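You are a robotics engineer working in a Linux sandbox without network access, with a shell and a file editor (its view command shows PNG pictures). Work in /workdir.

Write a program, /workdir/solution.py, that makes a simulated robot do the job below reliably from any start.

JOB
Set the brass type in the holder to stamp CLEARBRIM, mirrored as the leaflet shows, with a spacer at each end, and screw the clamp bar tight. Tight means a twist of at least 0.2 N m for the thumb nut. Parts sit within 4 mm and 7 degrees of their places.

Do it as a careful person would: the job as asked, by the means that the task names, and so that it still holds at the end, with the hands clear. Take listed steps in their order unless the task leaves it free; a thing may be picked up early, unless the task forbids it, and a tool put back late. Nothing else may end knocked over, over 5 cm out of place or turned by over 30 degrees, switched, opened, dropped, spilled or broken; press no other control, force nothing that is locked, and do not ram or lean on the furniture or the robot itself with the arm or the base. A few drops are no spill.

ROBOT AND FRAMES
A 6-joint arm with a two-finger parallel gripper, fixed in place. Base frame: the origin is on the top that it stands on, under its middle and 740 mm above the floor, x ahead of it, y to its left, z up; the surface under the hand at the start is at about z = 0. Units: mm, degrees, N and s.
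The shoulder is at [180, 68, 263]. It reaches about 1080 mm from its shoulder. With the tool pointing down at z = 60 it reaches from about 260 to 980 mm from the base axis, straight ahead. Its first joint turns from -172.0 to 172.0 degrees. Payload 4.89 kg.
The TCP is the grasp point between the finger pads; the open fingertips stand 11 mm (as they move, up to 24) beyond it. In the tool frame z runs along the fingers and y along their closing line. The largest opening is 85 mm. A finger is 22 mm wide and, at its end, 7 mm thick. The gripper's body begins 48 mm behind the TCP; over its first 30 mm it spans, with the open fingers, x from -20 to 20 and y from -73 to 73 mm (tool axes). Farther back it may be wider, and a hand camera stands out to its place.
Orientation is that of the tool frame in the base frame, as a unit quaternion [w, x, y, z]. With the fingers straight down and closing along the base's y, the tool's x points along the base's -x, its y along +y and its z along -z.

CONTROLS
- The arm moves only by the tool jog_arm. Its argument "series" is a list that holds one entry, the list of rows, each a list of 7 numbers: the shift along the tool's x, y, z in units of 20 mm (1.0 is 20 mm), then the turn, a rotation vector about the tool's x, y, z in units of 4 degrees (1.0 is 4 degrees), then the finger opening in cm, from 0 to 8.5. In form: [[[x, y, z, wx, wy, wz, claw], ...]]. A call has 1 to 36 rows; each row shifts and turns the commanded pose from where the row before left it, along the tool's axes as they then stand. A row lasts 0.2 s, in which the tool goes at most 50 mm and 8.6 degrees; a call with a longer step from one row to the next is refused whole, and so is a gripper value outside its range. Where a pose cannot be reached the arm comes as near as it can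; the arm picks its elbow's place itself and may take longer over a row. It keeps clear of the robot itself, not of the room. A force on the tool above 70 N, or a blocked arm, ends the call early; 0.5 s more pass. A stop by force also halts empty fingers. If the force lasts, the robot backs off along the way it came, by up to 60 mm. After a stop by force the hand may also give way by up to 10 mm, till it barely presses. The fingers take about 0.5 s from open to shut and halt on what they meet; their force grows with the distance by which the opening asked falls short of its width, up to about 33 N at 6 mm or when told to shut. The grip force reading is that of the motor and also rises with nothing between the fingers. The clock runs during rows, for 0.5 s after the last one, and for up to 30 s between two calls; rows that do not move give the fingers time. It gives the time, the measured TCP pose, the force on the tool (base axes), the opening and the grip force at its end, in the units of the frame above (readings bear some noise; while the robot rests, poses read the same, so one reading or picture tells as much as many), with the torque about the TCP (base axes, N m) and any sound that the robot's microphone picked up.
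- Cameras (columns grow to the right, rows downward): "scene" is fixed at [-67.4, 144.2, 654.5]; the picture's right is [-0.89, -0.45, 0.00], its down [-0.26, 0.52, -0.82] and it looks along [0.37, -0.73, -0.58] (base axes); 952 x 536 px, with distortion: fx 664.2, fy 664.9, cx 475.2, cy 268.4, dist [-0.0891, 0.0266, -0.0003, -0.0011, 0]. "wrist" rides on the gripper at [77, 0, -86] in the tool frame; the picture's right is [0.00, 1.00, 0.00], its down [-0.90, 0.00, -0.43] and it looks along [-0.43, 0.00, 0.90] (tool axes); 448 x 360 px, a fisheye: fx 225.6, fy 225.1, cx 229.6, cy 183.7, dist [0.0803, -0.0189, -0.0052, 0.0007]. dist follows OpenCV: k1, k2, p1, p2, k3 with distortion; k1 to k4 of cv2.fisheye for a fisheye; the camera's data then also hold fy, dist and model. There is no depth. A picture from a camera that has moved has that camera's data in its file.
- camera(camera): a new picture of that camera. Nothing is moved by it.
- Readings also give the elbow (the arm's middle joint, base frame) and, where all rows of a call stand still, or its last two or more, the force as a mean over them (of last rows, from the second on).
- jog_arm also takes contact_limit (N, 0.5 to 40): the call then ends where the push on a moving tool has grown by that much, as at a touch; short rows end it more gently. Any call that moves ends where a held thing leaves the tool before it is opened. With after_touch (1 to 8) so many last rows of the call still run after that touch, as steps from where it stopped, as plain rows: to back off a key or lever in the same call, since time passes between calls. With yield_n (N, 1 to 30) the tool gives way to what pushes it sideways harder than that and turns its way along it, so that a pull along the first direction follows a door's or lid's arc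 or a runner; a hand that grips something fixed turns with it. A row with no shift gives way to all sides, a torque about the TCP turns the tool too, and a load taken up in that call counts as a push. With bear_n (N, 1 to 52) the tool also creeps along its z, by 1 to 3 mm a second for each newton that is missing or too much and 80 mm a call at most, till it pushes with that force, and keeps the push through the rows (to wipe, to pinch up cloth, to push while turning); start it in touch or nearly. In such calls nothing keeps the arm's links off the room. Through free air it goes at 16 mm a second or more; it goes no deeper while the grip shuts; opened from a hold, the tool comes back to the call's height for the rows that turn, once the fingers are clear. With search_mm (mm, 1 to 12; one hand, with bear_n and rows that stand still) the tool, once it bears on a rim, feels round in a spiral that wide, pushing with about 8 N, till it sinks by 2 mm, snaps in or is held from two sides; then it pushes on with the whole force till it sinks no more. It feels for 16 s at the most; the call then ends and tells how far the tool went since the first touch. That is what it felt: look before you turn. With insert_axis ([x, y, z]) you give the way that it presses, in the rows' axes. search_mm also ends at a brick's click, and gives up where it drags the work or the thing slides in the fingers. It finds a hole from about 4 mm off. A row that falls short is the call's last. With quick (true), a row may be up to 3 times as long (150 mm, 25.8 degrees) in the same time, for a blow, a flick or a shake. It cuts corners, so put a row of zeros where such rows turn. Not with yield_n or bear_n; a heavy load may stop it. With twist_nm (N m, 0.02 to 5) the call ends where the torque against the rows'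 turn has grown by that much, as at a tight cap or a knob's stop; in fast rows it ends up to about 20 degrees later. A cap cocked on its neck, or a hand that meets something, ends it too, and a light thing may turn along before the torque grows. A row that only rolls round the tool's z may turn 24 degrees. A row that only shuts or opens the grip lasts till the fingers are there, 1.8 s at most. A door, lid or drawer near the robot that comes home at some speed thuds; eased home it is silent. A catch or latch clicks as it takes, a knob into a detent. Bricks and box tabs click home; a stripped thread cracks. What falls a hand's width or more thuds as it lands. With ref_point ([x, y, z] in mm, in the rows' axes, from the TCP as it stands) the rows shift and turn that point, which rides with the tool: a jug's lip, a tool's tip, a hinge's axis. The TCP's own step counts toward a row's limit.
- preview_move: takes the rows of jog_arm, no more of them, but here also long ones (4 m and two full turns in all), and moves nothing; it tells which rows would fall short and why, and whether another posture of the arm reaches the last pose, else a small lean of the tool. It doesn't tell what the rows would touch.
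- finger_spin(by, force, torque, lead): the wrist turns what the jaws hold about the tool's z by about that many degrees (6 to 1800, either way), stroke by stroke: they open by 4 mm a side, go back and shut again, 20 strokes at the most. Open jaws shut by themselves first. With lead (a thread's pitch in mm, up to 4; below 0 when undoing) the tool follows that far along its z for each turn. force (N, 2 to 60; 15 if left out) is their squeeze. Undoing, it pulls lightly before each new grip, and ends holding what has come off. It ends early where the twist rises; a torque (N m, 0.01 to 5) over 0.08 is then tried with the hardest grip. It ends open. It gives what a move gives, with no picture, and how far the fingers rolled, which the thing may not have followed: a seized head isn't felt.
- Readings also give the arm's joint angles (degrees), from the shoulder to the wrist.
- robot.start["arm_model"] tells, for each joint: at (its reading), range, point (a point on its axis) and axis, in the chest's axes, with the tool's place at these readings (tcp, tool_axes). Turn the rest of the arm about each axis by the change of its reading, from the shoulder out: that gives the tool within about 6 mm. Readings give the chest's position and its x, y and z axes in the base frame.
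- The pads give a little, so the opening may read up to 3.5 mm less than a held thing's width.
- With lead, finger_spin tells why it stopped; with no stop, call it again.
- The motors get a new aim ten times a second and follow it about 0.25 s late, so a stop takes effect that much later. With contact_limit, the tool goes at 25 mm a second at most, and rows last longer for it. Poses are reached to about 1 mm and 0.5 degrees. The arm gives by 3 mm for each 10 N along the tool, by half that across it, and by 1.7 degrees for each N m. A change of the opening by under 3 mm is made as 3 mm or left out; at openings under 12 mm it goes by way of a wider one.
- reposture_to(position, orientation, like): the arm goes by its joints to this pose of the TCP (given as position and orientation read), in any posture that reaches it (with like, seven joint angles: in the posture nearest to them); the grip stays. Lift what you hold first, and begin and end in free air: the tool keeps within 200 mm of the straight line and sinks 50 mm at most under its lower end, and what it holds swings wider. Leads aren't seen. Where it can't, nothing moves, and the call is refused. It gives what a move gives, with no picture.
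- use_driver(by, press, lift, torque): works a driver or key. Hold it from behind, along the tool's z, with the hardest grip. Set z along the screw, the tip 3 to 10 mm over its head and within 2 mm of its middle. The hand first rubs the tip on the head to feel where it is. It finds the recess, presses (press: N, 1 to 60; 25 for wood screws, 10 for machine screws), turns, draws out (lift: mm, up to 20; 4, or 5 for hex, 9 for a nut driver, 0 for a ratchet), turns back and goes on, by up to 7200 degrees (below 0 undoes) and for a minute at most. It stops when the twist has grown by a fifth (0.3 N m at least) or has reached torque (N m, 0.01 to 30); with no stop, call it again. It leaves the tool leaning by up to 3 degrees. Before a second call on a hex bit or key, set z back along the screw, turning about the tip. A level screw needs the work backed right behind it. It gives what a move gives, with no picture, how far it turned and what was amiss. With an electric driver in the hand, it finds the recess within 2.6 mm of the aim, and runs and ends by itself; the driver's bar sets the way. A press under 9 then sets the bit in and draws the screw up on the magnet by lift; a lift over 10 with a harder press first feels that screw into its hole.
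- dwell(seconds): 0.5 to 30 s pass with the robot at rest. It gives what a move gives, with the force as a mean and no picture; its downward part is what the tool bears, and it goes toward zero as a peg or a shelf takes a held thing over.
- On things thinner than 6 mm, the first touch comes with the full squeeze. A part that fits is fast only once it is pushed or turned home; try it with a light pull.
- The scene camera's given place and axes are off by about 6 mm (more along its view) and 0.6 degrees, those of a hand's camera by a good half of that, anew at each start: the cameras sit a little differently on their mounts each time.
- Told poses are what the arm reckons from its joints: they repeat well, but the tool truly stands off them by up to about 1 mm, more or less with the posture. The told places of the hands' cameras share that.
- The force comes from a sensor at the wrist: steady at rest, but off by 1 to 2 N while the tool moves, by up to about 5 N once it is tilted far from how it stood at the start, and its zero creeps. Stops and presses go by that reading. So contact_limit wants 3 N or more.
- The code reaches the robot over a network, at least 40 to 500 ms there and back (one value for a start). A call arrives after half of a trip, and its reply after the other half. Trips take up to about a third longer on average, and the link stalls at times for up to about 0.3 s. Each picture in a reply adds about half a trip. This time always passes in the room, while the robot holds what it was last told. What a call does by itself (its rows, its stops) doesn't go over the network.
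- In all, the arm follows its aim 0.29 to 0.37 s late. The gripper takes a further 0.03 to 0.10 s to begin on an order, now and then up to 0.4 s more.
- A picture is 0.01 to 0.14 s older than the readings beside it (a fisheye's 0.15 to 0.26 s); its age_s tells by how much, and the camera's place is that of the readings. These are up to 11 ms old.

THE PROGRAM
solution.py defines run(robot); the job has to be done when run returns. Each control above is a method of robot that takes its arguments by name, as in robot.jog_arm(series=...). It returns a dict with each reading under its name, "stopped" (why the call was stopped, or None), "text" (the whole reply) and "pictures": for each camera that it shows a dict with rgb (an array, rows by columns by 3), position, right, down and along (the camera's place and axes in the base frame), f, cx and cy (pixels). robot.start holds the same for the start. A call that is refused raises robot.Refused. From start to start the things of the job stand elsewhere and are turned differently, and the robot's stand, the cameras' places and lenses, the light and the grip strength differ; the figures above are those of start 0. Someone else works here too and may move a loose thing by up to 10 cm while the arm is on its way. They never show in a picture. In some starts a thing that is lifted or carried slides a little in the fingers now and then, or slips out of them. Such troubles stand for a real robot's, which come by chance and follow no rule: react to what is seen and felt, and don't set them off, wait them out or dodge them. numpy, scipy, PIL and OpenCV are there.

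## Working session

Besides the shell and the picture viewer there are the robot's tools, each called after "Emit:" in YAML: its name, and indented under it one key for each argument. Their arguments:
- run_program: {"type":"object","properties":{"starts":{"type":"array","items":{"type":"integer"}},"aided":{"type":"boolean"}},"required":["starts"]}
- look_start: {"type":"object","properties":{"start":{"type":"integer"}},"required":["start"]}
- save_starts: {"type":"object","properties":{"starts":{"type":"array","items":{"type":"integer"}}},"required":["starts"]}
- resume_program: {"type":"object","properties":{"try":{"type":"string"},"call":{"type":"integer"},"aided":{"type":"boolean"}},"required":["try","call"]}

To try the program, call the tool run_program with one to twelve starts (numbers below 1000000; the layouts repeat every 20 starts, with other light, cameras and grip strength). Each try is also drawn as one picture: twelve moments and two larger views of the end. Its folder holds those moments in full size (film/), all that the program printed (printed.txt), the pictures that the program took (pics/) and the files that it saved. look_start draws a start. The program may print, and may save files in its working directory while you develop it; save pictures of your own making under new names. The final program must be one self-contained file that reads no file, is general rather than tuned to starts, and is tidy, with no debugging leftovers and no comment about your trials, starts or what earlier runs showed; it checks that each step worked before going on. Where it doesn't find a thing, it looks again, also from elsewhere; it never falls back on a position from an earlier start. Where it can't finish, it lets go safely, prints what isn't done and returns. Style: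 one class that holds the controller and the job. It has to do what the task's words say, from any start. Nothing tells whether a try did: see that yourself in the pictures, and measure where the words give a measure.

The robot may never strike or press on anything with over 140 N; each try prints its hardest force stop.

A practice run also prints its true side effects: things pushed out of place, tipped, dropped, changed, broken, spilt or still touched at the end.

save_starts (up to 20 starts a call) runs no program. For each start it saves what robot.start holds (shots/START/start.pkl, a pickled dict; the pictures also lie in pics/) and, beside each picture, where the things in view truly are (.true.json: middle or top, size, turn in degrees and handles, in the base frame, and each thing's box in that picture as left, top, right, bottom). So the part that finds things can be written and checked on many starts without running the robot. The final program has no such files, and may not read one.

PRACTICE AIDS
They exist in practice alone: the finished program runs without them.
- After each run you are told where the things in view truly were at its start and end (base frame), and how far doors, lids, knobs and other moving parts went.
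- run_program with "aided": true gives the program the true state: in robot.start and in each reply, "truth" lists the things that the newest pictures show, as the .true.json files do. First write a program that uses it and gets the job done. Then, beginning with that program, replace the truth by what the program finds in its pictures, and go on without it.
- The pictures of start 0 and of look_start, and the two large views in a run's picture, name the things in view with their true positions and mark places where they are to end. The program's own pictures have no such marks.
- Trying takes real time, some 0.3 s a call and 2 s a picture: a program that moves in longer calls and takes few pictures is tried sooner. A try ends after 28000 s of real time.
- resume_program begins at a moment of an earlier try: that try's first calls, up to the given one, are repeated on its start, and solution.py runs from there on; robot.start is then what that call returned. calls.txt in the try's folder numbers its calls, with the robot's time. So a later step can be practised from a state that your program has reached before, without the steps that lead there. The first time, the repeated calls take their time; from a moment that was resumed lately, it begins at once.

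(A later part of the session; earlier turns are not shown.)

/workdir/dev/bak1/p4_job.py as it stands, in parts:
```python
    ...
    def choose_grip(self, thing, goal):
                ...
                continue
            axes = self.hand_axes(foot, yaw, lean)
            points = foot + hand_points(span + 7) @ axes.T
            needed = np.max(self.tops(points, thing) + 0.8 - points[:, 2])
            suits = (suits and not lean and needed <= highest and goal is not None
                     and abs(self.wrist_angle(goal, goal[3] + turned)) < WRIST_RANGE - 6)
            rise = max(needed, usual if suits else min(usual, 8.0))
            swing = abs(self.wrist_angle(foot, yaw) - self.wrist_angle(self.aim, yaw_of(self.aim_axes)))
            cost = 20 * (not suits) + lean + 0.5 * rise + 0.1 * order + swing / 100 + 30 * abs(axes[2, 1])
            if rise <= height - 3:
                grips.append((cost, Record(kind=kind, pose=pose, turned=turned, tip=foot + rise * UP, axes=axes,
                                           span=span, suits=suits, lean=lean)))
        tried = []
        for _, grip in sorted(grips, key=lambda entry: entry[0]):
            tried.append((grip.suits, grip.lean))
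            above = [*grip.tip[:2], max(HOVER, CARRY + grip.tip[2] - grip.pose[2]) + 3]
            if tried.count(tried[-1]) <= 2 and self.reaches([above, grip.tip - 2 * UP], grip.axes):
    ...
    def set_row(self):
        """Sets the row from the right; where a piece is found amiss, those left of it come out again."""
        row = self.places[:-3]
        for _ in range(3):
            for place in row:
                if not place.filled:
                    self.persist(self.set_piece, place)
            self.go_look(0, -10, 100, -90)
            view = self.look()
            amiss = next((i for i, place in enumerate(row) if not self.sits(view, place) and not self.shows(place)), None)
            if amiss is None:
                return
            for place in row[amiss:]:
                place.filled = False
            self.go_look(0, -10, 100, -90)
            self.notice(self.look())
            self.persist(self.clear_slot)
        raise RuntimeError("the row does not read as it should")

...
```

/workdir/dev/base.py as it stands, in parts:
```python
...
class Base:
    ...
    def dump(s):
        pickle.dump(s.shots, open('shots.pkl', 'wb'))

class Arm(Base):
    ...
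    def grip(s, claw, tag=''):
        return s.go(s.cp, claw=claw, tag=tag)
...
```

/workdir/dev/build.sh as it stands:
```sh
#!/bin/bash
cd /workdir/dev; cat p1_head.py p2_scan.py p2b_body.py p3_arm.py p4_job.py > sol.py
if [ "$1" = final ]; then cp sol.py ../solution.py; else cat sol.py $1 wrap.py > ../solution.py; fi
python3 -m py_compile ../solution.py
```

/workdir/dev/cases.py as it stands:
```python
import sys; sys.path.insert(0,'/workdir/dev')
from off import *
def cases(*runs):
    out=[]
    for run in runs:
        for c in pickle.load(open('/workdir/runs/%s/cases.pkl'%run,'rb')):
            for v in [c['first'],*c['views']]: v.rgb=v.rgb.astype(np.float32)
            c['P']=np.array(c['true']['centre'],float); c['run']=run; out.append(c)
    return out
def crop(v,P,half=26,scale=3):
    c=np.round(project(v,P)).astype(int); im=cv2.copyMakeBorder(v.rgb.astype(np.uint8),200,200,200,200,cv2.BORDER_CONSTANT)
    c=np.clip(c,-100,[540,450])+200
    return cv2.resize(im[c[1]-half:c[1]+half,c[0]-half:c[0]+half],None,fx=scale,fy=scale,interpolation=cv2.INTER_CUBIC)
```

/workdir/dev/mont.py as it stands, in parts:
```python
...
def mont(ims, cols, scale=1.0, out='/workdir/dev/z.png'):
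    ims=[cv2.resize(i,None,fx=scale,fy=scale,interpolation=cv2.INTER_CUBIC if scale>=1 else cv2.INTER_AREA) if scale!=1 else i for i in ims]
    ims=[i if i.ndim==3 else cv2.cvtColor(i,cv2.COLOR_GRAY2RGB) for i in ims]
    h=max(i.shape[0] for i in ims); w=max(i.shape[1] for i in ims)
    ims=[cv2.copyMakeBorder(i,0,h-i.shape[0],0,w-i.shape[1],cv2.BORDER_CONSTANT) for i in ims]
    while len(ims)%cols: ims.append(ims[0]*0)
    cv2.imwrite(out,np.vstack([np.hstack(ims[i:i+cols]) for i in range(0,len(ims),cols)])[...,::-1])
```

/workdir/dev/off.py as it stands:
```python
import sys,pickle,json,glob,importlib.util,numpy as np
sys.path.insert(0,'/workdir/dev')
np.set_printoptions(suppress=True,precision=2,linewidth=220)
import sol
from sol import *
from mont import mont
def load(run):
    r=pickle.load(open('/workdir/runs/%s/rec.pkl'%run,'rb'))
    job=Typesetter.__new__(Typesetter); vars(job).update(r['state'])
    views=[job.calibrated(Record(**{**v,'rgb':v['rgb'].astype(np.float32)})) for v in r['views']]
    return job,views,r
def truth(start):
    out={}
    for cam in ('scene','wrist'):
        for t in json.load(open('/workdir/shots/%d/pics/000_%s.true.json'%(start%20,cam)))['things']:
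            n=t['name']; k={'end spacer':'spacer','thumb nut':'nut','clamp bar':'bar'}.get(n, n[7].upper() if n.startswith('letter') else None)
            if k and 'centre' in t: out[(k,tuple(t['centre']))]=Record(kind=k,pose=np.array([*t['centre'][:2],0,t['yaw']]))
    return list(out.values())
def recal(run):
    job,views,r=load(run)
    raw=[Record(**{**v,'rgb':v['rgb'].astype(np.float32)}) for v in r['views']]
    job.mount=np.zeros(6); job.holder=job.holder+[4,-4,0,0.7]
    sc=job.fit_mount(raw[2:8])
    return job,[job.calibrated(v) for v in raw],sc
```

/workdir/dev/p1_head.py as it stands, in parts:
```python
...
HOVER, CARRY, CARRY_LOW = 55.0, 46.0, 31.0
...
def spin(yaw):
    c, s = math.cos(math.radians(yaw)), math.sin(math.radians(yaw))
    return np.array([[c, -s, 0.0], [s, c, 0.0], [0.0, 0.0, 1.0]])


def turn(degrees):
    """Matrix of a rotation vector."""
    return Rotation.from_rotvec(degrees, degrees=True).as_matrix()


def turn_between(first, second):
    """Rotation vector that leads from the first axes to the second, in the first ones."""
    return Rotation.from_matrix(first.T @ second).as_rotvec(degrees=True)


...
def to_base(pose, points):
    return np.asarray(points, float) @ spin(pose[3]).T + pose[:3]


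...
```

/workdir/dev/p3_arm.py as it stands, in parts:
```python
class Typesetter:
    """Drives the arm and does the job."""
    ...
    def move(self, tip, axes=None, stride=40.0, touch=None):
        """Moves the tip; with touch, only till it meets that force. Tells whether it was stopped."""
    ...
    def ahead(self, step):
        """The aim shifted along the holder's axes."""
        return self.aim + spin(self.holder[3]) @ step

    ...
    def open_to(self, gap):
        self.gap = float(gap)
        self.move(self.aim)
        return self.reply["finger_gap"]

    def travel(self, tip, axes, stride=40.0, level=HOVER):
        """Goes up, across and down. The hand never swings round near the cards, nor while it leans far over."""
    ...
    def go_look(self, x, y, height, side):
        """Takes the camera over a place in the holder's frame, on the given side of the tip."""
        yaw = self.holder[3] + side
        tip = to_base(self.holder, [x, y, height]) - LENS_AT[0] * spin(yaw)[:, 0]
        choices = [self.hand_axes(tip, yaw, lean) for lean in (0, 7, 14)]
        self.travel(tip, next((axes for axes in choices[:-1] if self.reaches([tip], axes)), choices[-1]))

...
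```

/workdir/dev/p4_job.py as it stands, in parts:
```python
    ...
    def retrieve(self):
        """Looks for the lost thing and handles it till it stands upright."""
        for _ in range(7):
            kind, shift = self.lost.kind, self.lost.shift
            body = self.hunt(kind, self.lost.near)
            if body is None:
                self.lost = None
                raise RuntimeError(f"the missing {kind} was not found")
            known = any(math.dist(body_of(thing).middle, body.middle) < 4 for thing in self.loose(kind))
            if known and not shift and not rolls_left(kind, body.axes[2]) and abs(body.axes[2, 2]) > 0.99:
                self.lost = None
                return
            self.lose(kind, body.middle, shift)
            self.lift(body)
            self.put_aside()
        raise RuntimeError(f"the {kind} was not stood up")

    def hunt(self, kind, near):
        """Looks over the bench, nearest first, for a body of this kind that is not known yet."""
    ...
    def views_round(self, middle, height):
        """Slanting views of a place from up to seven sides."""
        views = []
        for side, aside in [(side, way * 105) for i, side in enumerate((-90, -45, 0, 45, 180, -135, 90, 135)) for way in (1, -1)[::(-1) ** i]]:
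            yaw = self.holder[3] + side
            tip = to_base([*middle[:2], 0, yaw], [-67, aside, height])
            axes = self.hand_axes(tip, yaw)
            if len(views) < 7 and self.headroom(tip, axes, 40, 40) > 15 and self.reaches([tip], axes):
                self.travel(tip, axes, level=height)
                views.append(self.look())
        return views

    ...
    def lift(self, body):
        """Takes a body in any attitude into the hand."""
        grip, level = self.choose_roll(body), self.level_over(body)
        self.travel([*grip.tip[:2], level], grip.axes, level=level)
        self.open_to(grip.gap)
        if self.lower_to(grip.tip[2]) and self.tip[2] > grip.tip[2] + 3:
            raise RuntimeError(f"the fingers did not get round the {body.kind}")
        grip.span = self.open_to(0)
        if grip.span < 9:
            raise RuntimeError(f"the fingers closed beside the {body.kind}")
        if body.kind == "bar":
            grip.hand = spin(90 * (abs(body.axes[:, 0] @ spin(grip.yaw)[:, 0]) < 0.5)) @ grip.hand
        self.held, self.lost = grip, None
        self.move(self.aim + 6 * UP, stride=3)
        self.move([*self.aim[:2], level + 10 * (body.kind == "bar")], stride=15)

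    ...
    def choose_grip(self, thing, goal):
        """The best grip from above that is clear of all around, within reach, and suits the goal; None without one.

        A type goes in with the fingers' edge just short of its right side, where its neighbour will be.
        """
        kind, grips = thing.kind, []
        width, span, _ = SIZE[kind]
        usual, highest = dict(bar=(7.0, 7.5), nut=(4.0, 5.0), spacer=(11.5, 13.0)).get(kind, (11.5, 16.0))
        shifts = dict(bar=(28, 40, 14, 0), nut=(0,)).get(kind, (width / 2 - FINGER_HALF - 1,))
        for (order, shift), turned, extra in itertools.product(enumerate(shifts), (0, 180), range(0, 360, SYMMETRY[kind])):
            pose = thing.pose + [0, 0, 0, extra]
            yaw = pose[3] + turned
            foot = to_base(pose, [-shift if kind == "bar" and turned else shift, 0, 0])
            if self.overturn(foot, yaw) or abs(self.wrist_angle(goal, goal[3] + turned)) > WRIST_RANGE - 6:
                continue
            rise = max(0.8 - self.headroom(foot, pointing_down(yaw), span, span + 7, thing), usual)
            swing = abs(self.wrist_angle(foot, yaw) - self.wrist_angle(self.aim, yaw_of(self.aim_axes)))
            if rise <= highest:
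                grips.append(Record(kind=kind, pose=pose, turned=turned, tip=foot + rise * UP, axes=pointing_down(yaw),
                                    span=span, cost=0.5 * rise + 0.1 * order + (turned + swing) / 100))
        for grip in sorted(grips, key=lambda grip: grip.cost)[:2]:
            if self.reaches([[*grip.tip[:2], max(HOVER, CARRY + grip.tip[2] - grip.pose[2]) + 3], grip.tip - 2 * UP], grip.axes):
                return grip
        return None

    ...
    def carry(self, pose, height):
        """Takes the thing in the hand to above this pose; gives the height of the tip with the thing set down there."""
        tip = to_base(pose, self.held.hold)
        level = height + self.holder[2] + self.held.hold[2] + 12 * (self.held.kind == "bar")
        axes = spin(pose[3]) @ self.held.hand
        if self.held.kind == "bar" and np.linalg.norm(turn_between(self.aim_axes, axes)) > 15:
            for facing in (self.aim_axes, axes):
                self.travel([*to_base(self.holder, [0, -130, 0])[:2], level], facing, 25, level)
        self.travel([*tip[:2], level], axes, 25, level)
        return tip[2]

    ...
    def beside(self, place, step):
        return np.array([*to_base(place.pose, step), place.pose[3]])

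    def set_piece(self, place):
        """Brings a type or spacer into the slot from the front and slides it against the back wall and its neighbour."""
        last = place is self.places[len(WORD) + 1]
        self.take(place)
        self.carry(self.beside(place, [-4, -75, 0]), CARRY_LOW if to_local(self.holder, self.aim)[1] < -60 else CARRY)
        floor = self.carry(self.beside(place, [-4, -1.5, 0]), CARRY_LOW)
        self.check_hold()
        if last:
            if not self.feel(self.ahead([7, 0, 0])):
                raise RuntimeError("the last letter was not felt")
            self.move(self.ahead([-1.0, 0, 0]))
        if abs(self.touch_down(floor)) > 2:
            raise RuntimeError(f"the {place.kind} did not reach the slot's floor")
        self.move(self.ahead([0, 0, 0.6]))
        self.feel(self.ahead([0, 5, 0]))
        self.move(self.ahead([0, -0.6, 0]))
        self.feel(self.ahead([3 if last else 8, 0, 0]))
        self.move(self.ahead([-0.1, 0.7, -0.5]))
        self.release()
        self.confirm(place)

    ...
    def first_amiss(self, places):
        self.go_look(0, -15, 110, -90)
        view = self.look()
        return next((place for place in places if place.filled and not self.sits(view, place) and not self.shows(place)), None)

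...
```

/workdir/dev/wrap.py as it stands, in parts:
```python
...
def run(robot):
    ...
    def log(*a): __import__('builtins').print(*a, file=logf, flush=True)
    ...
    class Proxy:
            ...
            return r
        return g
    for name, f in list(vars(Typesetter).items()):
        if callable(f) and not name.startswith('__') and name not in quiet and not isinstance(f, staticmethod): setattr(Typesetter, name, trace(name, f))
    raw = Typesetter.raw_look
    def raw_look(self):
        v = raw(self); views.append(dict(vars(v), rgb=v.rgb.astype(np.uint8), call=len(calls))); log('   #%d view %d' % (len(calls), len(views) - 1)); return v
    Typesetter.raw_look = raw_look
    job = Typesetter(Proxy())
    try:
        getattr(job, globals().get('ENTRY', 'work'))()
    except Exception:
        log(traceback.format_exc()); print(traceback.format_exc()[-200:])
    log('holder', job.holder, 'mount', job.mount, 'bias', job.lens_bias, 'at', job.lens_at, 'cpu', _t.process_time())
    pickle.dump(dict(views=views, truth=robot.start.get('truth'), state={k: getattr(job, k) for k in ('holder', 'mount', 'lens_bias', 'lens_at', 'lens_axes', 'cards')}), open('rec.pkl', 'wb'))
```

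```bash
cd /workdir/dev && cat > ed.py <<'E'
def edit(path, *pairs):
    s=open('/workdir/dev/'+path).read()
    for a,b in pairs:
        assert s.count(a)==1, (path, a, s.count(a))
        s=s.replace(a,b)
    open('/workdir/dev/'+path,'w').write(s)
E
python3 - <<'E'
from ed import edit
edit('p4_job.py',
("0.1 * order + (turned + swing) / 100","0.1 * order + swing / 100"),
('''        floor = self.carry(self.beside(place, [-4, -1.5, 0]), CARRY_LOW)
''','''        self.check_hold()
        floor = self.carry(self.beside(place, [-4, -1.5, 0]), CARRY_LOW)
'''),
("self.go_look(0, -15, 110, -90)","self.go_look(0, -10, 100, -90)"),
('''            kind, shift = self.lost.kind, self.lost.shift
            body = self.hunt(kind, self.lost.near)
''','''            kind, near = self.lost.kind, self.lost.near
            body = self.hunt(kind, near)
'''),
('''            known = any(''','''            shift = self.lost.shift and math.dist(body.middle[:2], near[:2]) < 25
            known = any('''),
('''        if body.kind == "bar":
            grip.hand = spin(90 * (abs(body.axes[:, 0] @ spin(grip.yaw)[:, 0]) < 0.5)) @ grip.hand
''',''),
('''        level = height + self.holder[2] + self.held.hold[2] + 12 * (self.held.kind == "bar")
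        axes = spin(pose[3]) @ self.held.hand
        if self.held.kind == "bar" and np.linalg.norm(turn_between(self.aim_axes, axes)) > 15:
            for facing in (self.aim_axes, axes):
                self.travel([*to_base(self.holder, [0, -130, 0])[:2], level], facing, 25, level)
''','''        level = height + self.holder[2] + self.held.hold[2]
        axes = spin(pose[3]) @ self.held.hand
        if self.held.kind == "bar":
            level = max(level + 12, self.aim[2])
            for facing in (self.aim_axes, axes) if np.linalg.norm(turn_between(self.aim_axes, axes)) > 15 else ():
                self.travel([*to_base(self.holder, [0, -130, 0])[:2], level], facing, 25, level)
'''),
('''        for side, aside in [(side, way * 105) for i, side in enumerate((-90, -45, 0, 45, 180, -135, 90, 135)) for way in (1, -1)[::(-1) ** i]]:
''','''        for side, aside in itertools.product((-90, -45, 0, 45, -135, 180, 135, 90), (105, -105)):
'''),
("from up to seven sides","from up to eight sides"),
("len(views) < 7","len(views) < 8"))
edit('wrap.py',
('''    job = Typesetter(Proxy())
''','''    if globals().get('RESUME'):
        job = Typesetter.__new__(Typesetter); vars(job).update(pickle.load(open(RESUME, 'rb'))); job.robot = Proxy(); ENTRY_ = 'work'
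        job.let_go()
    else: job = Typesetter(Proxy())
    lg = Typesetter.let_go
    def let_go(self):
        pickle.dump({k: v for k, v in vars(self).items() if k != 'robot'}, open('state_%d.pkl' % len(calls), 'wb')); lg(self)
    Typesetter.let_go = let_go
    globals()['LOG'] = log
'''))
E
cat > x_chaos.py <<'E'

MISHAPS = 24
_check = Typesetter.check_hold
PLAN = None
def check_hold(self):
    global PLAN, RNG
    if PLAN is None:
        RNG = np.random.default_rng(int(abs(self.holder[0]) * 100))
        PLAN = {k: 1 for k in ['spacer', 'nut', *RNG.choice(list('CLEARBIM'), 3, replace=False)]}
        PLAN['bar'] = int(RNG.random() < 0.5)
    kind = self.held.kind
    if PLAN.get(kind) and (RNG.random() < 0.6 or kind in ('nut', 'bar')):
        PLAN[kind] -= 1
        big = kind == 'bar'
        self.move(self.aim + [0, 0, 14])
        self.move(self.ahead([RNG.uniform(-15, 15), RNG.uniform(-60, -5), 0]), self.aim_axes @ turn([0, RNG.uniform(-3, 3) if big else RNG.choice([-1, 1]) * RNG.uniform(18, 30), 0]))
        held, self.held = self.held, None
        self.open_to(45); self.open_to(0); self.held = held
        self.move(self.aim)
    _check(self)
Typesetter.check_hold = check_hold
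E
./build.sh x_chaos.py
```

```text
(no output)
```

Emit:
run_program:
  starts: [9,11]

```text
start 9: the program ran to its end; ended at 5993 s after 3663 calls; force stops 0; side effects: none; picture: runs/024_start9/film.png
truly, at the start (base frame, mm): end spacer middle [821.0, -294.0, 10.0], turned -34.0 degrees; letter c type middle [373.0, -43.0, 12.0], turned 71.0 degrees; letter l type middle [683.0, 9.0, 12.0], turned 159.0 degrees; letter e type middle [739.0, -190.0, 12.0], turned 155.0 degrees; letter a type middle [663.0, -285.0, 12.0], turned -150.0 degrees; letter r type middle [451.0, -123.0, 12.0], turned 16.0 degrees; letter b type middle [583.0, -102.0, 12.0], turned 11.0 degrees; letter r type middle [414.0, -261.0, 12.0], turned -141.0 degrees; letter i type middle [647.0, -30.0, 12.0], turned 167.0 degrees; letter m type middle [545.0, -53.0, 12.0], turned 16.0 degrees; end spacer middle [311.0, -218.0, 10.0], turned 62.0 degrees; clamp bar middle [435.0, 33.0, 6.0], turned -8.0 degrees; thumb nut middle [583.0, -240.0, 7.0], turned 119.0 degrees; thumb nut middle [804.0, -89.0, 7.0], turned 42.0 degrees; letter t type middle [325.0, -145.0, 12.0], turned -180.0 degrees; letter p type middle [637.0, -85.0, 12.0], turned 176.0 degrees
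truly, at the end (base frame, mm): end spacer middle [821.0, -294.0, 10.0], turned -34.0 degrees; letter c type middle [480.0, -190.0, 30.0], turned 180.0 degrees; letter l type middle [497.0, -190.0, 30.0], turned 180.0 degrees; letter e type middle [512.0, -190.0, 30.0], turned 180.0 degrees; letter a type middle [530.0, -190.0, 30.0], turned 180.0 degrees; letter r type middle [549.0, -190.0, 30.0], turned 180.0 degrees; letter b type middle [633.0, -41.0, 11.0], turned 90.0 degrees; letter r type middle [414.0, -261.0, 12.0], turned -141.0 degrees; letter i type middle [663.0, -29.0, 6.0], turned -10.0 degrees; letter m type middle [545.0, -53.0, 12.0], turned 15.0 degrees; end spacer middle [463.0, -190.0, 28.0], turned 0.0 degrees; clamp bar middle [429.0, 39.0, 6.0], turned 0.0 degrees; thumb nut middle [583.0, -240.0, 7.0], turned 119.0 degrees; thumb nut middle [804.0, -89.0, 7.0], turned 42.0 degrees; letter p type middle [637.0, -85.0, 12.0], turned 176.0 degrees; leaflet middle [708.0, -450.0, 133.0], turned 175.0 degrees
Mishap: the L slid in the fingers
Mishap: the fingers did not get round the L
Mishap: the fingers did not get round the L
Mishap: the L was not stood up
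Mishap: the L was not stood up
Mishap: the E slid in the fingers
Mishap: the E slipped in the fingers
Mishap: the B slipped in the fingers
Mishap: the missing B was not found
Mishap: the missing B was not found
Mishap: the missing B was not found
Mishap: the missing B was not found
Mishap: the missing B was not found
Mishap: the missing B was not found
Mishap: the missing B was not found
Mishap: the missing B was not found
Mishap: the missing B was not found
Mishap: the missing B was not found
Mishap: the missing B was not found
Mishap: the missing B was not found
Mishap: the missing B was not found
Mishap: the missing B was not found
Mishap: the missing B was not found
Mishap: the missing B was not found
amiss None ['B', 'R', 'I', 'M', 'spacer', 'bar', 'nut', 'nut']

start 11: the program ran to its end; ended at 1162 s after 1543 calls; force stops 0; side effects: none; picture: runs/024_start11/film.png
truly, at the start (base frame, mm): end spacer middle [868.0, -315.0, 10.0], turned 175.0 degrees; letter c type middle [341.0, -140.0, 12.0], turned 77.0 degrees; letter l type middle [709.0, -51.0, 12.0], turned 10.0 degrees; letter e type middle [800.0, -276.0, 12.0], turned -170.0 degrees; letter a type middle [668.0, -309.0, 12.0], turned -74.0 degrees; letter r type middle [514.0, -139.0, 12.0], turned -47.0 degrees; letter b type middle [461.0, -171.0, 12.0], turned -167.0 degrees; letter r type middle [379.0, -316.0, 12.0], turned 150.0 degrees; letter i type middle [754.0, -84.0, 12.0], turned 146.0 degrees; letter m type middle [531.0, -91.0, 12.0], turned -146.0 degrees; end spacer middle [228.0, -47.0, 10.0], turned -50.0 degrees; clamp bar middle [500.0, -10.0, 6.0], turned -10.0 degrees; thumb nut middle [505.0, -287.0, 7.0], turned 125.0 degrees; thumb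 nut middle [699.0, -147.0, 7.0], turned -172.0 degrees; letter t type middle [325.0, -195.0, 12.0], turned -180.0 degrees; letter p type middle [637.0, -135.0, 12.0], turned 176.0 degrees
truly, at the end (base frame, mm): end spacer middle [868.0, -315.0, 10.0], turned 175.0 degrees; letter c type middle [341.0, -140.0, 12.0], turned 77.0 degrees; letter l type middle [709.0, -51.0, 12.0], turned 10.0 degrees; letter e type middle [800.0, -276.0, 12.0], turned -170.0 degrees; letter a type middle [668.0, -309.0, 12.0], turned -74.0 degrees; letter r type middle [514.0, -139.0, 12.0], turned -47.0 degrees; letter b type middle [461.0, -171.0, 12.0], turned -167.0 degrees; letter r type middle [379.0, -316.0, 12.0], turned 150.0 degrees; letter i type middle [754.0, -84.0, 12.0], turned 146.0 degrees; letter m type middle [531.0, -91.0, 12.0], turned -146.0 degrees; end spacer middle [228.0, -47.0, 10.0], turned -50.0 degrees; clamp bar middle [500.0, -10.0, 6.0], turned -10.0 degrees; thumb nut middle [505.0, -287.0, 7.0], turned 125.0 degrees; thumb nut middle [699.0, -147.0, 7.0], turned -172.0 degrees; letter p type middle [637.0, -135.0, 12.0], turned 176.0 degrees; letter t type middle [325.0, -195.0, 12.0], turned -180.0 degrees
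Mishap: the fingers closed beside the spacer
Mishap: the fingers closed beside the spacer
Mishap: the fingers closed beside the spacer
Mishap: the fingers closed beside the spacer
Mishap: the fingers closed beside the spacer
Mishap: the fingers closed beside the spacer
Mishap: the fingers closed beside the spacer
Mishap: the fingers closed beside the spacer
Mishap: the fingers closed beside the spacer
Mishap: the fingers closed beside the spacer
Mishap: the fingers closed beside the spacer
Mishap: the fingers closed beside the spacer
Mishap: the fingers closed beside the spacer
Mishap: the fingers closed beside the spacer
Mishap: the fingers closed beside the spacer
Mishap: the fingers closed beside the spacer
Mishap: the fingers closed beside the spacer
Mishap: the fingers closed beside the spacer
Mishap: the fingers closed beside the spacer
Mishap: the fingers closed beside the spacer
Mishap: the fingers closed beside the spacer
Mishap: the fingers closed beside the spacer
Mishap: the fingers closed beside the spacer
Mishap: the fingers closed beside the spacer
amiss None ['spacer', 'C', 'L', 'E', 'A', 'R', 'B', 'R', 'I', 'M', 'spacer', 'bar', 'nut', 'nut']
```

```bash
cd /workdir/dev; grep -n -v "preview\|view [0-9]" ../runs/024_start11/log.txt | sed -n '/> take/,$p' | head -75 | cut -c1-200
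```

```text
93:> take [<spacer [ 463.39 -240.13   18.1   179.98]>] 
94:> find [spacer [ 463.39 -240.13   18.1   179.98]] 
95:< find <spacer [227.08 -46.86   0.3  308.92] 1.00> 
96:> choose_grip [<spacer [227.08 -46.86   0.3  308.92] 1.00> [ 463.39 -240.13   18.1   179.98]] 
99:< choose_grip None 
100:> lose [spacer [227.08 -46.86   0.3  308.92]] {'shift': True}
101:< lose None 
102:> retrieve [] 
103:> hunt [spacer [227.08 -46.86   0.3 ]] 
104:   #68 jog_arm t=120 [496.4, -35.4, 174.7] F [1.0, -0.6, 0.4] Tz -0.01 gap 40.3  
107:   #71 jog_arm t=122 [252.6, -93.4, 154.5] F [1.8, 0.7, 0.6] Tz -0.03 gap 40.3  
109:> candidates [V spacer] 
110:< candidates [[ 867.97 -314.94    9.8 ] [226.44 -46.17   9.8 ] [225.84 -46.62  10.8 ]] 
111:> examine [spacer [226.44 -46.17   9.8 ]] 
112:> views_round [[226.44 -46.17   9.8 ] 66] 
115:   #75 jog_arm t=127 [330.6, -113.1, 90.1] F [0.6, 0.6, -0.1] Tz 0.0 gap 40.3  
119:   #79 jog_arm t=129 [347.6, -19.5, 90.3] F [1.0, 0.6, 0.2] Tz -0.01 gap 40.3  
122:   #82 jog_arm t=132 [293.3, -151.7, 90.5] F [1.0, 0.9, 0.1] Tz 0.0 gap 40.3  
126:   #86 jog_arm t=134 [348.1, -73.2, 90.3] F [0.3, 0.9, 0.6] Tz -0.01 gap 40.3  
136:   #96 jog_arm t=137 [331.5, 20.7, 90.2] F [0.7, 0.7, 0.1] Tz -0.01 gap 40.3  
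139:< views_round [V V V V V] 
140:< examine <spacer [227.63 -46.2    9.79] up [0. 0. 1.]> 
141:< hunt <spacer [227.63 -46.2    9.79] up [0. 0. 1.]> 
142:> lose [spacer [227.63 -46.2    9.79] True] 
143:< lose None 
144:> lift [<spacer [227.63 -46.2    9.79] up [0. 0. 1.]>] 
145:> choose_roll [<spacer [227.63 -46.2    9.79] up [0. 0. 1.]>] 
172:< choose_roll <spacer [222.52 -40.04  12.96] 129.66 60 60.00 33 [ 8.   -0.   12.67] -4.08> 
173:   #125 jog_arm t=153 [328.0, 19.3, 90.4] F [0.7, 0.5, -0.2] Tz 0.0 gap 40.3  {'out of reach, approached as far as the arm can': "row 2 (row 2: the arm would meet the robot's body; short by 5.0 mm
174:   #126 jog_arm t=154 [328.0, 19.3, 90.4] F [0.7, 0.4, -0.5] Tz -0.01 gap 40.3  {'out of reach, approached as far as the arm can': "row 1 (row 1: the arm would meet the robot's body; short by 4.0 
175:   #127 jog_arm t=154 [327.4, 18.9, 90.4] F [0.9, -0.2, 0.1] Tz 0.0 gap 33.3  
176:   #128 jog_arm{'contact_limit': 5} t=155 [327.4, 18.9, 90.4] F [0.8, -0.1, 0.2] Tz 0.0 gap 33.3  {'out of reach, approached as far as the arm can': "row 1 (row 1: the arm would meet the robot's b
177:   #129 jog_arm t=156 [327.4, 18.9, 90.4] F [0.6, -0.1, 0.2] Tz -0.01 gap 0.0  
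178:!! Mishap: the fingers closed beside the spacer
179:> let_go [] 
180:   #130 jog_arm t=158 [327.4, 18.9, 90.4] F [0.7, -0.2, 0.4] Tz 0.0 gap 25.0  
181:   #131 jog_arm t=159 [327.4, 18.9, 90.4] F [0.7, -0.1, 0.0] Tz 0.0 gap 25.0  
182:< let_go None 
183:> advance [] 
184:> retrieve [] 
185:> hunt [spacer [227.63 -46.2    9.79]] 
186:   #132 jog_arm t=160 [327.4, 18.9, 90.4] F [0.4, -0.1, 0.2] Tz 0.0 gap 40.0  
189:   #135 jog_arm t=161 [326.8, 19.3, 153.8] F [0.7, 0.6, -0.2] Tz -0.02 gap 40.0  
190:   #136 jog_arm t=164 [295.4, -24.6, 153.8] F [1.3, 1.5, 0.2] Tz -0.03 gap 40.0  {'out of reach, approached as far as the arm can': "row 11 (row 11: the arm would meet the robot's body; short by 5
192:> candidates [V spacer] 
193:< candidates [[ 867.97 -314.94    9.8 ] [227.37 -46.67   9.8 ]] 
194:> examine [spacer [227.37 -46.67   9.8 ]] 
195:> views_round [[227.37 -46.67   9.8 ] 66] 
198:   #140 jog_arm t=171 [332.0, -114.7, 90.1] F [0.9, 0.0, -0.4] Tz 0.0 gap 40.0  
202:   #144 jog_arm t=173 [348.7, -19.5, 89.9] F [1.0, 0.0, -0.2] Tz -0.01 gap 40.0  
205:   #147 jog_arm t=176 [294.2, -151.7, 89.3] F [0.5, 1.0, 0.4] Tz -0.01 gap 40.0  
209:   #151 jog_arm t=178 [349.0, -73.7, 89.7] F [0.0, -0.1, 0.9] Tz 0.0 gap 40.0  
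219:   #161 jog_arm t=181 [332.4, 20.0, 89.5] F [1.3, 0.4, -0.1] Tz -0.01 gap 40.0  
222:< views_round [V V V V V] 
223:< examine <spacer [227.52 -46.18   9.75] up [0. 0. 1.]> 
224:< hunt <spacer [227.52 -46.18   9.75] up [0. 0. 1.]> 
225:> lose [spacer [227.52 -46.18   9.75] True] 
226:< lose None 
227:> lift [<spacer [227.52 -46.18   9.75] up [0. 0. 1.]>] 
228:> choose_roll [<spacer [227.52 -46.18   9.75] up [0. 0. 1.]>] 
251:< choose_roll <spacer [223.68 -41.57  11.13] 129.80 45 45.00 33 [ 6.   -0.   10.88] -4.58> 
252:   #186 jog_arm t=197 [326.8, 17.8, 89.6] F [1.2, 0.1, 0.0] Tz -0.03 gap 40.0  {'out of reach, approached as far as the arm can': "row 2 (row 2: the arm would meet the robot's body; short by 5.0 m
253:   #187 jog_arm t=198 [326.8, 17.9, 89.5] F [1.6, -0.5, -0.3] Tz -0.02 gap 40.0  {'out of reach, approached as far as the arm can': "row 1 (row 1: the arm would meet the robot's body; short by 4.0
254:   #188 jog_arm t=199 [326.8, 17.9, 89.5] F [1.5, -0.5, 0.0] Tz -0.02 gap 32.6  
255:   #189 jog_arm{'contact_limit': 5} t=203 [326.8, 17.9, 89.5] F [1.4, -0.6, 0.0] Tz -0.02 gap 32.6  
256:   #190 jog_arm t=205 [326.8, 17.9, 89.5] F [1.5, -0.4, 0.0] Tz -0.02 gap 0.0  
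257:!! Mishap: the fingers closed beside the spacer
258:> let_go [] 
259:   #191 jog_arm t=206 [326.8, 17.9, 89.5] F [1.4, -0.4, -0.2] Tz -0.02 gap 25.0  
260:   #192 jog_arm t=207 [326.8, 17.9, 89.5] F [1.4, -0.5, -0.1] Tz -0.02 gap 25.0  
261:< let_go None 
262:> advance [] 
263:> retrieve [] 
264:> hunt [spacer [227.52 -46.18   9.75]] 
265:   #193 jog_arm t=208 [326.8, 17.9, 89.5] F [1.5, -0.5, -0.3] Tz -0.02 gap 40.0  
```

```bash
cd /workdir/dev && grep -n "^!!\|^< examine\|^< choose_roll\|^> lose\|^< touch_down\|^> set_piece" ../runs/024_start9/log.txt | head -130 | cut -c1-190
```

```text
39:< touch_down 0.60 
73:> lose [bar [550.2  -80.62   0.6 ]] 
115:< examine_bar <bar [435.44  32.96   5.56] up [-0.   -0.22  0.98]> 
117:> lose [bar [435.44  32.96   5.56] False] 
122:< choose_roll <bar [433.46  33.21   4.8 ] 172.60 0 -0.01 38 [ 2.   -0.    5.23] -3.95> 
140:< touch_down -1.53 
146:> lose [bar [430.07  39.25   0.6 ]] 
161:< examine_bar <bar [429.    39.65   6.6 ] up [0. 0. 1.]> 
164:> set_piece [<spacer [ 463.62 -190.32   18.4   180.06]>] 
183:> lose [spacer [ 310.68 -218.28    0.6    61.97]] {'shift': True}
208:< touch_down 0.89 
223:> set_piece [<C [ 480.62 -190.3    18.4   180.06]>] 
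242:> lose [C [372.75 -42.49   0.6   76.66]] {'shift': True}
267:< touch_down 0.50 
282:> set_piece [<L [ 497.12 -190.28   18.4   180.06]>] 
301:> lose [L [683.65   8.58   0.6  157.76]] {'shift': True}
321:!! Mishap: the L slid in the fingers
334:< touch_down -0.10 
340:> lose [L [460.17 -50.72   0.6 ]] 
382:< examine <L [460.08 -48.81   7.96] up [ 0.04 -0.06 -1.  ]> 
384:> lose [L [460.08 -48.81   7.96] False] 
389:< choose_roll <L [463.99 -47.98   6.28] 11.89 -15 60.00 28 [ 2.66  0.   13.93] 6.50> 
406:< touch_down 8.04 
412:> lose [L [460.17 -50.72   0.6 ]] 
451:< examine <L [464.68 -59.7   12.04] up [-0.04  1.   -0.01]> 
453:> lose [L [464.68 -59.7   12.04] False] 
458:< choose_roll <L [465.13 -61.65   9.05] -76.82 -30 60.00 28 [ 2.99  0.   13.5 ] -3.57> 
475:< touch_down 8.82 
481:> lose [L [460.17 -50.72   0.6 ]] 
520:< examine <L [460.94 -50.38   9.02] up [ 0.01  0.03 -1.  ]> 
522:> lose [L [460.94 -50.38   9.02] False] 
527:< choose_roll <L [461.65 -52.25   9.05] -68.99 -30 58.34 27 [ 0.03  0.   12.5 ] 6.47> 
545:< touch_down 6.92 
551:> lose [L [460.17 -50.72   0.6 ]] 
590:< examine <L [458.7  -46.95  12.09] up [-0.01  1.   -0.04]> 
592:> lose [L [458.7  -46.95  12.09] False] 
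597:< choose_roll <L [458.08 -45.05  13.26] 108.17 60 -30.00 27 [1.16 0.   9.5 ] -3.80> 
603:!! Mishap: the fingers did not get round the L
645:< examine <L [458.67 -47.06  12.05] up [-0.03  1.    0.04]> 
647:> lose [L [458.67 -47.06  12.05] False] 
652:< choose_roll <L [457.32 -43.29  13.26] 109.66 60 -27.73 28 [1.37 0.   7.55] -3.87> 
658:!! Mishap: the fingers did not get round the L
700:< examine <L [458.72 -46.91  12.  ] up [-0.    1.   -0.05]> 
702:> lose [L [458.72 -46.91  12.  ] False] 
707:< choose_roll <L [459.37 -48.8   10.55] -71.02 -30 60.00 27 [ 1.45 -0.   13.5 ] -3.81> 
724:< touch_down 8.92 
730:> lose [L [460.17 -50.72   0.6 ]] 
769:< examine <L [459.4  -57.65   9.09] up [ 0.01 -0.02 -1.  ]> 
771:> lose [L [459.4  -57.65   9.09] False] 
776:< choose_roll <L [458.84 -55.73   9.05] 106.14 -30 58.98 27 [ 0.07 -0.   12.5 ] 6.47> 
793:< touch_down 8.21 
799:> lose [L [460.17 -50.72   0.6 ]] 
838:< examine <L [463.21 -54.07  11.57] up [ 0.02  1.   -0.01]> 
840:> lose [L [463.21 -54.07  11.57] False] 
845:< choose_roll <L [463.88 -55.95   9.05] -70.62 -30 60.00 27 [ 2.52  0.   13.5 ] -3.56> 
862:< touch_down 8.71 
868:> lose [L [460.17 -50.72   0.6 ]] 
907:< examine <L [460.26 -50.55   9.48] up [ 0.01  0.01 -1.  ]> 
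909:> lose [L [460.26 -50.55   9.48] False] 
914:< choose_roll <L [460.7  -52.5   13.26] -77.37 60 -30.00 27 [3.78 0.   8.5 ] 6.54> 
933:< touch_down 1.01 
939:> lose [L [460.17 -50.72   0.6 ]] 
977:< examine <L [459.7  -48.01  12.12] up [ 0.01  1.   -0.04]> 
979:> lose [L [459.7  -48.01  12.12] False] 
984:< choose_roll <L [460.39 -49.88  13.26] -69.81 60 -30.00 27 [1.14 0.   9.5 ] -3.81> 
1003:< touch_down -0.17 
1009:> lose [L [460.17 -50.72   0.6 ]] 
1047:< examine <L [461.01 -52.25   9.64] up [ 0.01 -0.05 -1.  ]> 
1049:> lose [L [461.01 -52.25   9.64] False] 
1054:< choose_roll <L [462.47 -55.98   7.78] -68.64 -15 60.00 27 [ 2.84  0.   13.88] 6.14> 
1071:< touch_down 7.79 
1077:> lose [L [460.17 -50.72   0.6 ]] 
1116:< examine <L [461.59 -59.74  11.4 ] up [-0.01  1.    0.02]> 
1118:> lose [L [461.59 -59.74  11.4 ] False] 
1123:< choose_roll <L [461.99 -61.7   10.55] -78.57 -30 58.64 27 [ 0.89  0.   13.48] -3.85> 
1140:< touch_down 5.33 
1146:> lose [L [460.17 -50.72   0.6 ]] 
1149:!! Mishap: the L was not stood up
1191:< examine <L [461.57 -50.42   9.13] up [ 0.04 -0.   -1.  ]> 
1193:> lose [L [461.57 -50.42   9.13] False] 
1198:< choose_roll <L [461.11 -48.47   9.05] 103.26 -30 59.90 28 [ 0.09  0.   12.5 ] 6.83> 
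1215:< touch_down 11.01 
1221:> lose [L [460.17 -50.72   0.6 ]] 
1260:< examine <L [457.93 -51.09  12.25] up [-0.05  1.   -0.08]> 
1262:> lose [L [457.93 -51.09  12.25] False] 
1267:< choose_roll <L [458.6  -52.98   9.05] -70.56 -30 60.00 28 [ 3.2  0.  13.5] -3.47> 
1284:< touch_down 8.36 
1290:> lose [L [460.17 -50.72   0.6 ]] 
1329:< examine <L [460.38 -50.29   9.45] up [-0.02  1.    0.08]> 
1331:> lose [L [460.38 -50.29   9.45] False] 
1336:< choose_roll <L [460.95 -52.21   6.28] -73.35 -15 60.00 27 [ 3.58  0.   12.61] -3.96> 
1353:< touch_down 9.72 
1359:> lose [L [460.17 -50.72   0.6 ]] 
1398:< examine <L [464.72 -62.25  12.28] up [-0.01  1.   -0.05]> 
1400:> lose [L [464.72 -62.25  12.28] False] 
1405:< choose_roll <L [465.49 -64.1   10.55] -67.45 -30 60.00 27 [ 1.73  0.   13.5 ] -3.76> 
1422:< touch_down 9.52 
1428:> lose [L [460.17 -50.72   0.6 ]] 
1467:< examine <L [463.37 -52.37   8.57] up [-0.02 -0.   -1.  ]> 
1469:> lose [L [463.37 -52.37   8.57] False] 
1474:< choose_roll <L [462.73 -50.47   9.05] 108.71 -30 59.99 27 [-0.48 -0.   12.5 ] 6.64> 
1491:< touch_down 11.32 
1497:> lose [L [460.17 -50.72   0.6 ]] 
1536:< examine <L [464.23 -55.08  11.49] up [ 0.03  1.   -0.01]> 
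1538:> lose [L [464.23 -55.08  11.49] False] 
1543:< choose_roll <L [464.9  -56.97   9.05] -70.37 -30 60.00 28 [ 2.44  0.   13.5 ] -3.51> 
1560:< touch_down 9.22 
1566:> lose [L [460.17 -50.72   0.6 ]] 
1605:< examine <L [460.19 -50.1    9.73] up [ 0.03  0.03 -1.  ]> 
1607:> lose [L [460.19 -50.1    9.73] False] 
1612:< choose_roll <L [460.62 -52.06   9.05] -77.55 -30 58.50 28 [ 0.73 -0.   12.48] 6.63> 
1629:< touch_down 7.27 
1635:> lose [L [460.17 -50.72   0.6 ]] 
1638:!! Mishap: the L was not stood up
1680:< examine <L [461.15 -51.86  11.51] up [ 0.    1.   -0.02]> 
1682:> lose [L [461.15 -51.86  11.51] False] 
1687:< choose_roll <L [461.82 -53.75   9.05] -70.17 -30 60.00 27 [ 2.46  0.   13.5 ] -3.69> 
1704:< touch_down 9.39 
1710:> lose [L [460.17 -50.72   0.6 ]] 
1749:< examine <L [457.57 -48.8    9.45] up [-0.04 -0.03  1.  ]> 
1761:> set_piece [<L [ 497.12 -190.28   18.4   180.06]>] 
1781:> lose [L [458.   -48.66   0.6  198.87]] {'shift': True}
1806:< touch_down 0.15 
1821:> set_piece [<E [ 512.62 -190.26   18.4   180.06]>] 
1840:> lose [E [ 738.95 -190.04    0.6   156.37]] {'shift': True}
1854:!! Mishap: the E slid in the fingers
1867:< touch_down 0.05 
1873:> lose [E [460.17 -50.72   0.6 ]] 
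1915:< examine <E [460.39 -50.42  11.03] up [-0.02  0.05  1.  ]> 
1927:> set_piece [<E [ 512.62 -190.26   18.4   180.06]>] 
```

```bash
cd /workdir/dev && sed -n '74,115p' ../runs/024_start9/log.txt | grep -v preview | cut -c1-150 | head -12; sed -n '453,481p' ../runs/024_start9/log.txt | cut -c1-170; sed -n '597,604p' ../runs/024_start9/log.txt | cut -c1-170; grep -n "view [0-9]" ../runs/024_start9/log.txt | awk -F: '$1>340 && $1<600 {printf "%s:%s ", $1, $2}' | sed 's/   #[0-9]* view//g'; ls -la ../runs/024_start9/ | head -20; du -sh ../runs; df -h /workdir | tail -1
```

```text
< lose None 
< survey None 
> retrieve [] 
> hunt [bar [550.2  -80.62   0.6 ]] 
   #58 jog_arm t=114 [790.3, -200.7, 154.5] F [-0.4, 0.5, 0.4] Tz 0.0 gap 40.3  
   #60 jog_arm t=116 [790.0, -200.8, 304.2] F [0.0, 0.0, -0.3] Tz 0.0 gap 40.3  
   #61 jog_arm t=120 [550.7, -127.6, 304.8] F [0.4, -0.2, 0.6] Tz 0.0 gap 40.3  
   #62 view 15
> candidates [V bar] 
< candidates [[431.54  34.1    6.6 ]] 
> examine_bar [[431.54  34.1    6.6 ]] 
   #64 jog_arm t=122 [430.8, 7.8, 174.8] F [-0.1, 0.1, 0.4] Tz 0.0 gap 40.3  
> lose [L [464.68 -59.7   12.04] False] 
< lose None 
> lift [<L [464.68 -59.7   12.04] up [-0.04  1.   -0.01]>] 
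> choose_roll [<L [464.68 -59.7   12.04] up [-0.04  1.   -0.01]>] 
   #272 preview every row is in reach
< choose_roll <L [465.13 -61.65   9.05] -76.82 -30 60.00 28 [ 2.99  0.   13.5 ] -3.57> 
   #273 jog_arm t=418 [467.8, -73.5, 85.6] F [-0.2, -1.8, -1.3] Tz 0.0 gap 40.0  
   #274 jog_arm t=419 [467.8, -73.4, 85.5] F [-0.1, -1.5, -1.4] Tz 0.0 gap 28.0  
   #275 jog_arm{'contact_limit': 5} t=424 [467.9, -73.8, 29.8] F [0.0, -1.9, -0.7] Tz 0.01 gap 28.0  
   #276 jog_arm t=425 [467.9, -73.9, 29.9] F [-0.2, -1.6, -0.3] Tz 0.0 gap 14.8  
   #277 jog_arm t=426 [468.1, -73.7, 35.7] F [0.1, -1.8, -1.8] Tz 0.0 gap 14.8  
   #278 jog_arm t=427 [467.7, -73.5, 85.2] F [-0.2, -1.7, -1.9] Tz -0.02 gap 14.8  
< lift None 
> put_aside [] 
   #279 preview every row is in reach
> carry [[460.17 -50.72   0.6  108.37] 46.00] 
   #280 jog_arm t=434 [463.4, -59.6, 81.3] F [-0.2, -1.9, -1.5] Tz -0.02 gap 14.8  
   #281 jog_arm t=436 [465.7, -68.1, 73.1] F [0.2, -3.0, -2.6] Tz -0.02 gap 14.8  
< carry 14.10 
> touch_down [14.10 8] 
   #282 jog_arm{'contact_limit': 5} t=440 [467.0, -68.3, 35.0] F [0.0, -1.9, -2.6] Tz -0.01 gap 14.8 stopped in row 15: the force on the tool changed by as much as was as
   #283 jog_arm{'contact_limit': 3} t=440 [466.9, -68.2, 35.1] F [-0.2, -2.6, -2.4] Tz -0.04 gap 14.8 stopped in row 1: the force on the tool changed by as much as was as
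< touch_down 8.82 
> release [] 
   #284 jog_arm t=442 [466.9, -68.3, 35.5] F [-0.1, -2.1, 0.2] Tz -0.04 gap 20.7  
   #285 jog_arm t=443 [466.3, -68.5, 67.0] F [0.5, -2.8, -2.5] Tz 0.01 gap 20.7  
   #286 jog_arm t=444 [465.9, -68.8, 67.1] F [0.4, -3.1, -2.4] Tz 0.0 gap 40.0  
< release None 
> lose [L [460.17 -50.72   0.6 ]] 
< choose_roll <L [458.08 -45.05  13.26] 108.17 60 -30.00 27 [1.16 0.   9.5 ] -3.80> 
   #364 jog_arm t=566 [462.7, -56.8, 85.9] F [0.0, -1.3, -1.0] Tz 0.01 gap 40.0  
   #365 jog_arm t=568 [464.8, -65.1, 77.2] F [0.1, -3.0, -1.7] Tz -0.02 gap 40.0  
   #366 jog_arm t=569 [464.6, -65.0, 77.0] F [0.0, -3.2, -2.1] Tz -0.04 gap 26.9  
   #367 jog_arm{'contact_limit': 5} t=573 [464.9, -65.4, 34.3] F [0.0, -2.6, -1.0] Tz -0.03 gap 26.9 stopped in row 17: the force on the tool changed by as much as was as
   #368 jog_arm{'contact_limit': 3} t=574 [465.0, -65.5, 34.0] F [0.0, -3.0, -1.5] Tz -0.04 gap 26.9 stopped in row 4: the force on the tool changed by as much as was ask
!! Mishap: the fingers did not get round the L
> let_go [] 
352: 41 359: 42 362: 43 365: 44 368: 45 371: 46 374: 47 377: 48 380: 49 421: 50 428: 51 431: 52 434: 53 437: 54 440: 55 443: 56 446: 57 449: 58 490: 59 497: 60 500: 61 503: 62 506: 63 509: 64 512: 65 515: 66 518: 67 560: 68 567: 69 570: 70 573: 71 576: 72 579: 73 582: 74 585: 75 588: 76 total 819676
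drwxr-xr-x  4 agent agent      4096 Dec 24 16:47 .
drwxr-xr-x 48 agent agent      4096 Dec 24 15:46 ..
-rw-r--r--  1 agent agent     82741 Jan  1  1970 calls.txt
drwxr-xr-x  2 agent agent      4096 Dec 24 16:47 film
-rw-r--r--  1 agent agent   1348285 Jan  1  1970 film.png
-rw-r--r--  1 agent agent    295226 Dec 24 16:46 log.txt
drwxr-xr-x  2 agent agent     69632 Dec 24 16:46 pics
-rw-r--r--  1 agent agent       931 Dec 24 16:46 printed.txt
-rw-r--r--  1 agent agent 469385864 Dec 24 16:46 rec.pkl
-rw-r--r--  1 agent agent     85104 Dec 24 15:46 solution.py
-rw-r--r--  1 agent agent  13559250 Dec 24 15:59 state_1039.pkl
-rw-r--r--  1 agent agent  17431612 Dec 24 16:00 state_1163.pkl
-rw-r--r--  1 agent agent  15495619 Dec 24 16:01 state_1228.pkl
-rw-r--r--  1 agent agent  13559210 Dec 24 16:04 state_1452.pkl
-rw-r--r--  1 agent agent  13558401 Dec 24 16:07 state_1588.pkl
-rw-r--r--  1 agent agent  15494462 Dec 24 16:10 state_1701.pkl
-rw-r--r--  1 agent agent  13559574 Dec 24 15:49 state_186.pkl
-rw-r--r--  1 agent agent  15494462 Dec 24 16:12 state_1864.pkl
-rw-r--r--  1 agent agent  15494459 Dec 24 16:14 state_1977.pkl
2.8G	../runs
/dev/vda        252G  4.2G   77G   6% /
```

```bash
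cd /workdir/dev && cat > t14.py <<'E'
import sys; sys.path.insert(0,'/workdir/dev')
from cases import *
import re
def exams(run):
    """(kind, middle, view numbers, verdict) of each examination in a run's log"""
    out=[];cur=None
    for l in open('/workdir/runs/%s/log.txt'%run):
        m=re.match(r'> examine \[(\w+) \[(.*?)\]',l)
        if m: cur=dict(kind=m.group(1),middle=np.array(m.group(2).split(),float),views=[])
        m=re.match(r'   #\d+ view (\d+)',l)
        if m and cur: cur['views'].append(int(m.group(1)))
        if l.startswith('< examine ') and cur: cur['verdict']=l[10:].strip(); out.append(cur); cur=None
    return out
if __name__=='__main__':
    run=sys.argv[1]; job,views,r=load(run); E=exams(run); ims=[]
    for i in eval(sys.argv[2]):
        e=E[i]; print(i,e['verdict'])
        row=[crop(views[k],e['middle']*[1,1,0]+[0,0,11]) for k in e['views']]
        ims+=row+[np.zeros((156,156,3),np.uint8)]*(8-len(row))
    mont(ims,8)
E
python3 t14.py 024_start9 "range(0,9)"
```

```text
0 <L [460.08 -48.81   7.96] up [ 0.04 -0.06 -1.  ]>
1 <L [464.68 -59.7   12.04] up [-0.04  1.   -0.01]>
2 <L [460.94 -50.38   9.02] up [ 0.01  0.03 -1.  ]>
3 <L [458.7  -46.95  12.09] up [-0.01  1.   -0.04]>
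4 <L [458.67 -47.06  12.05] up [-0.03  1.    0.04]>
5 <L [458.72 -46.91  12.  ] up [-0.    1.   -0.05]>
6 <L [459.4  -57.65   9.09] up [ 0.01 -0.02 -1.  ]>
7 <L [463.21 -54.07  11.57] up [ 0.02  1.   -0.01]>
8 <L [460.26 -50.55   9.48] up [ 0.01  0.01 -1.  ]>
```

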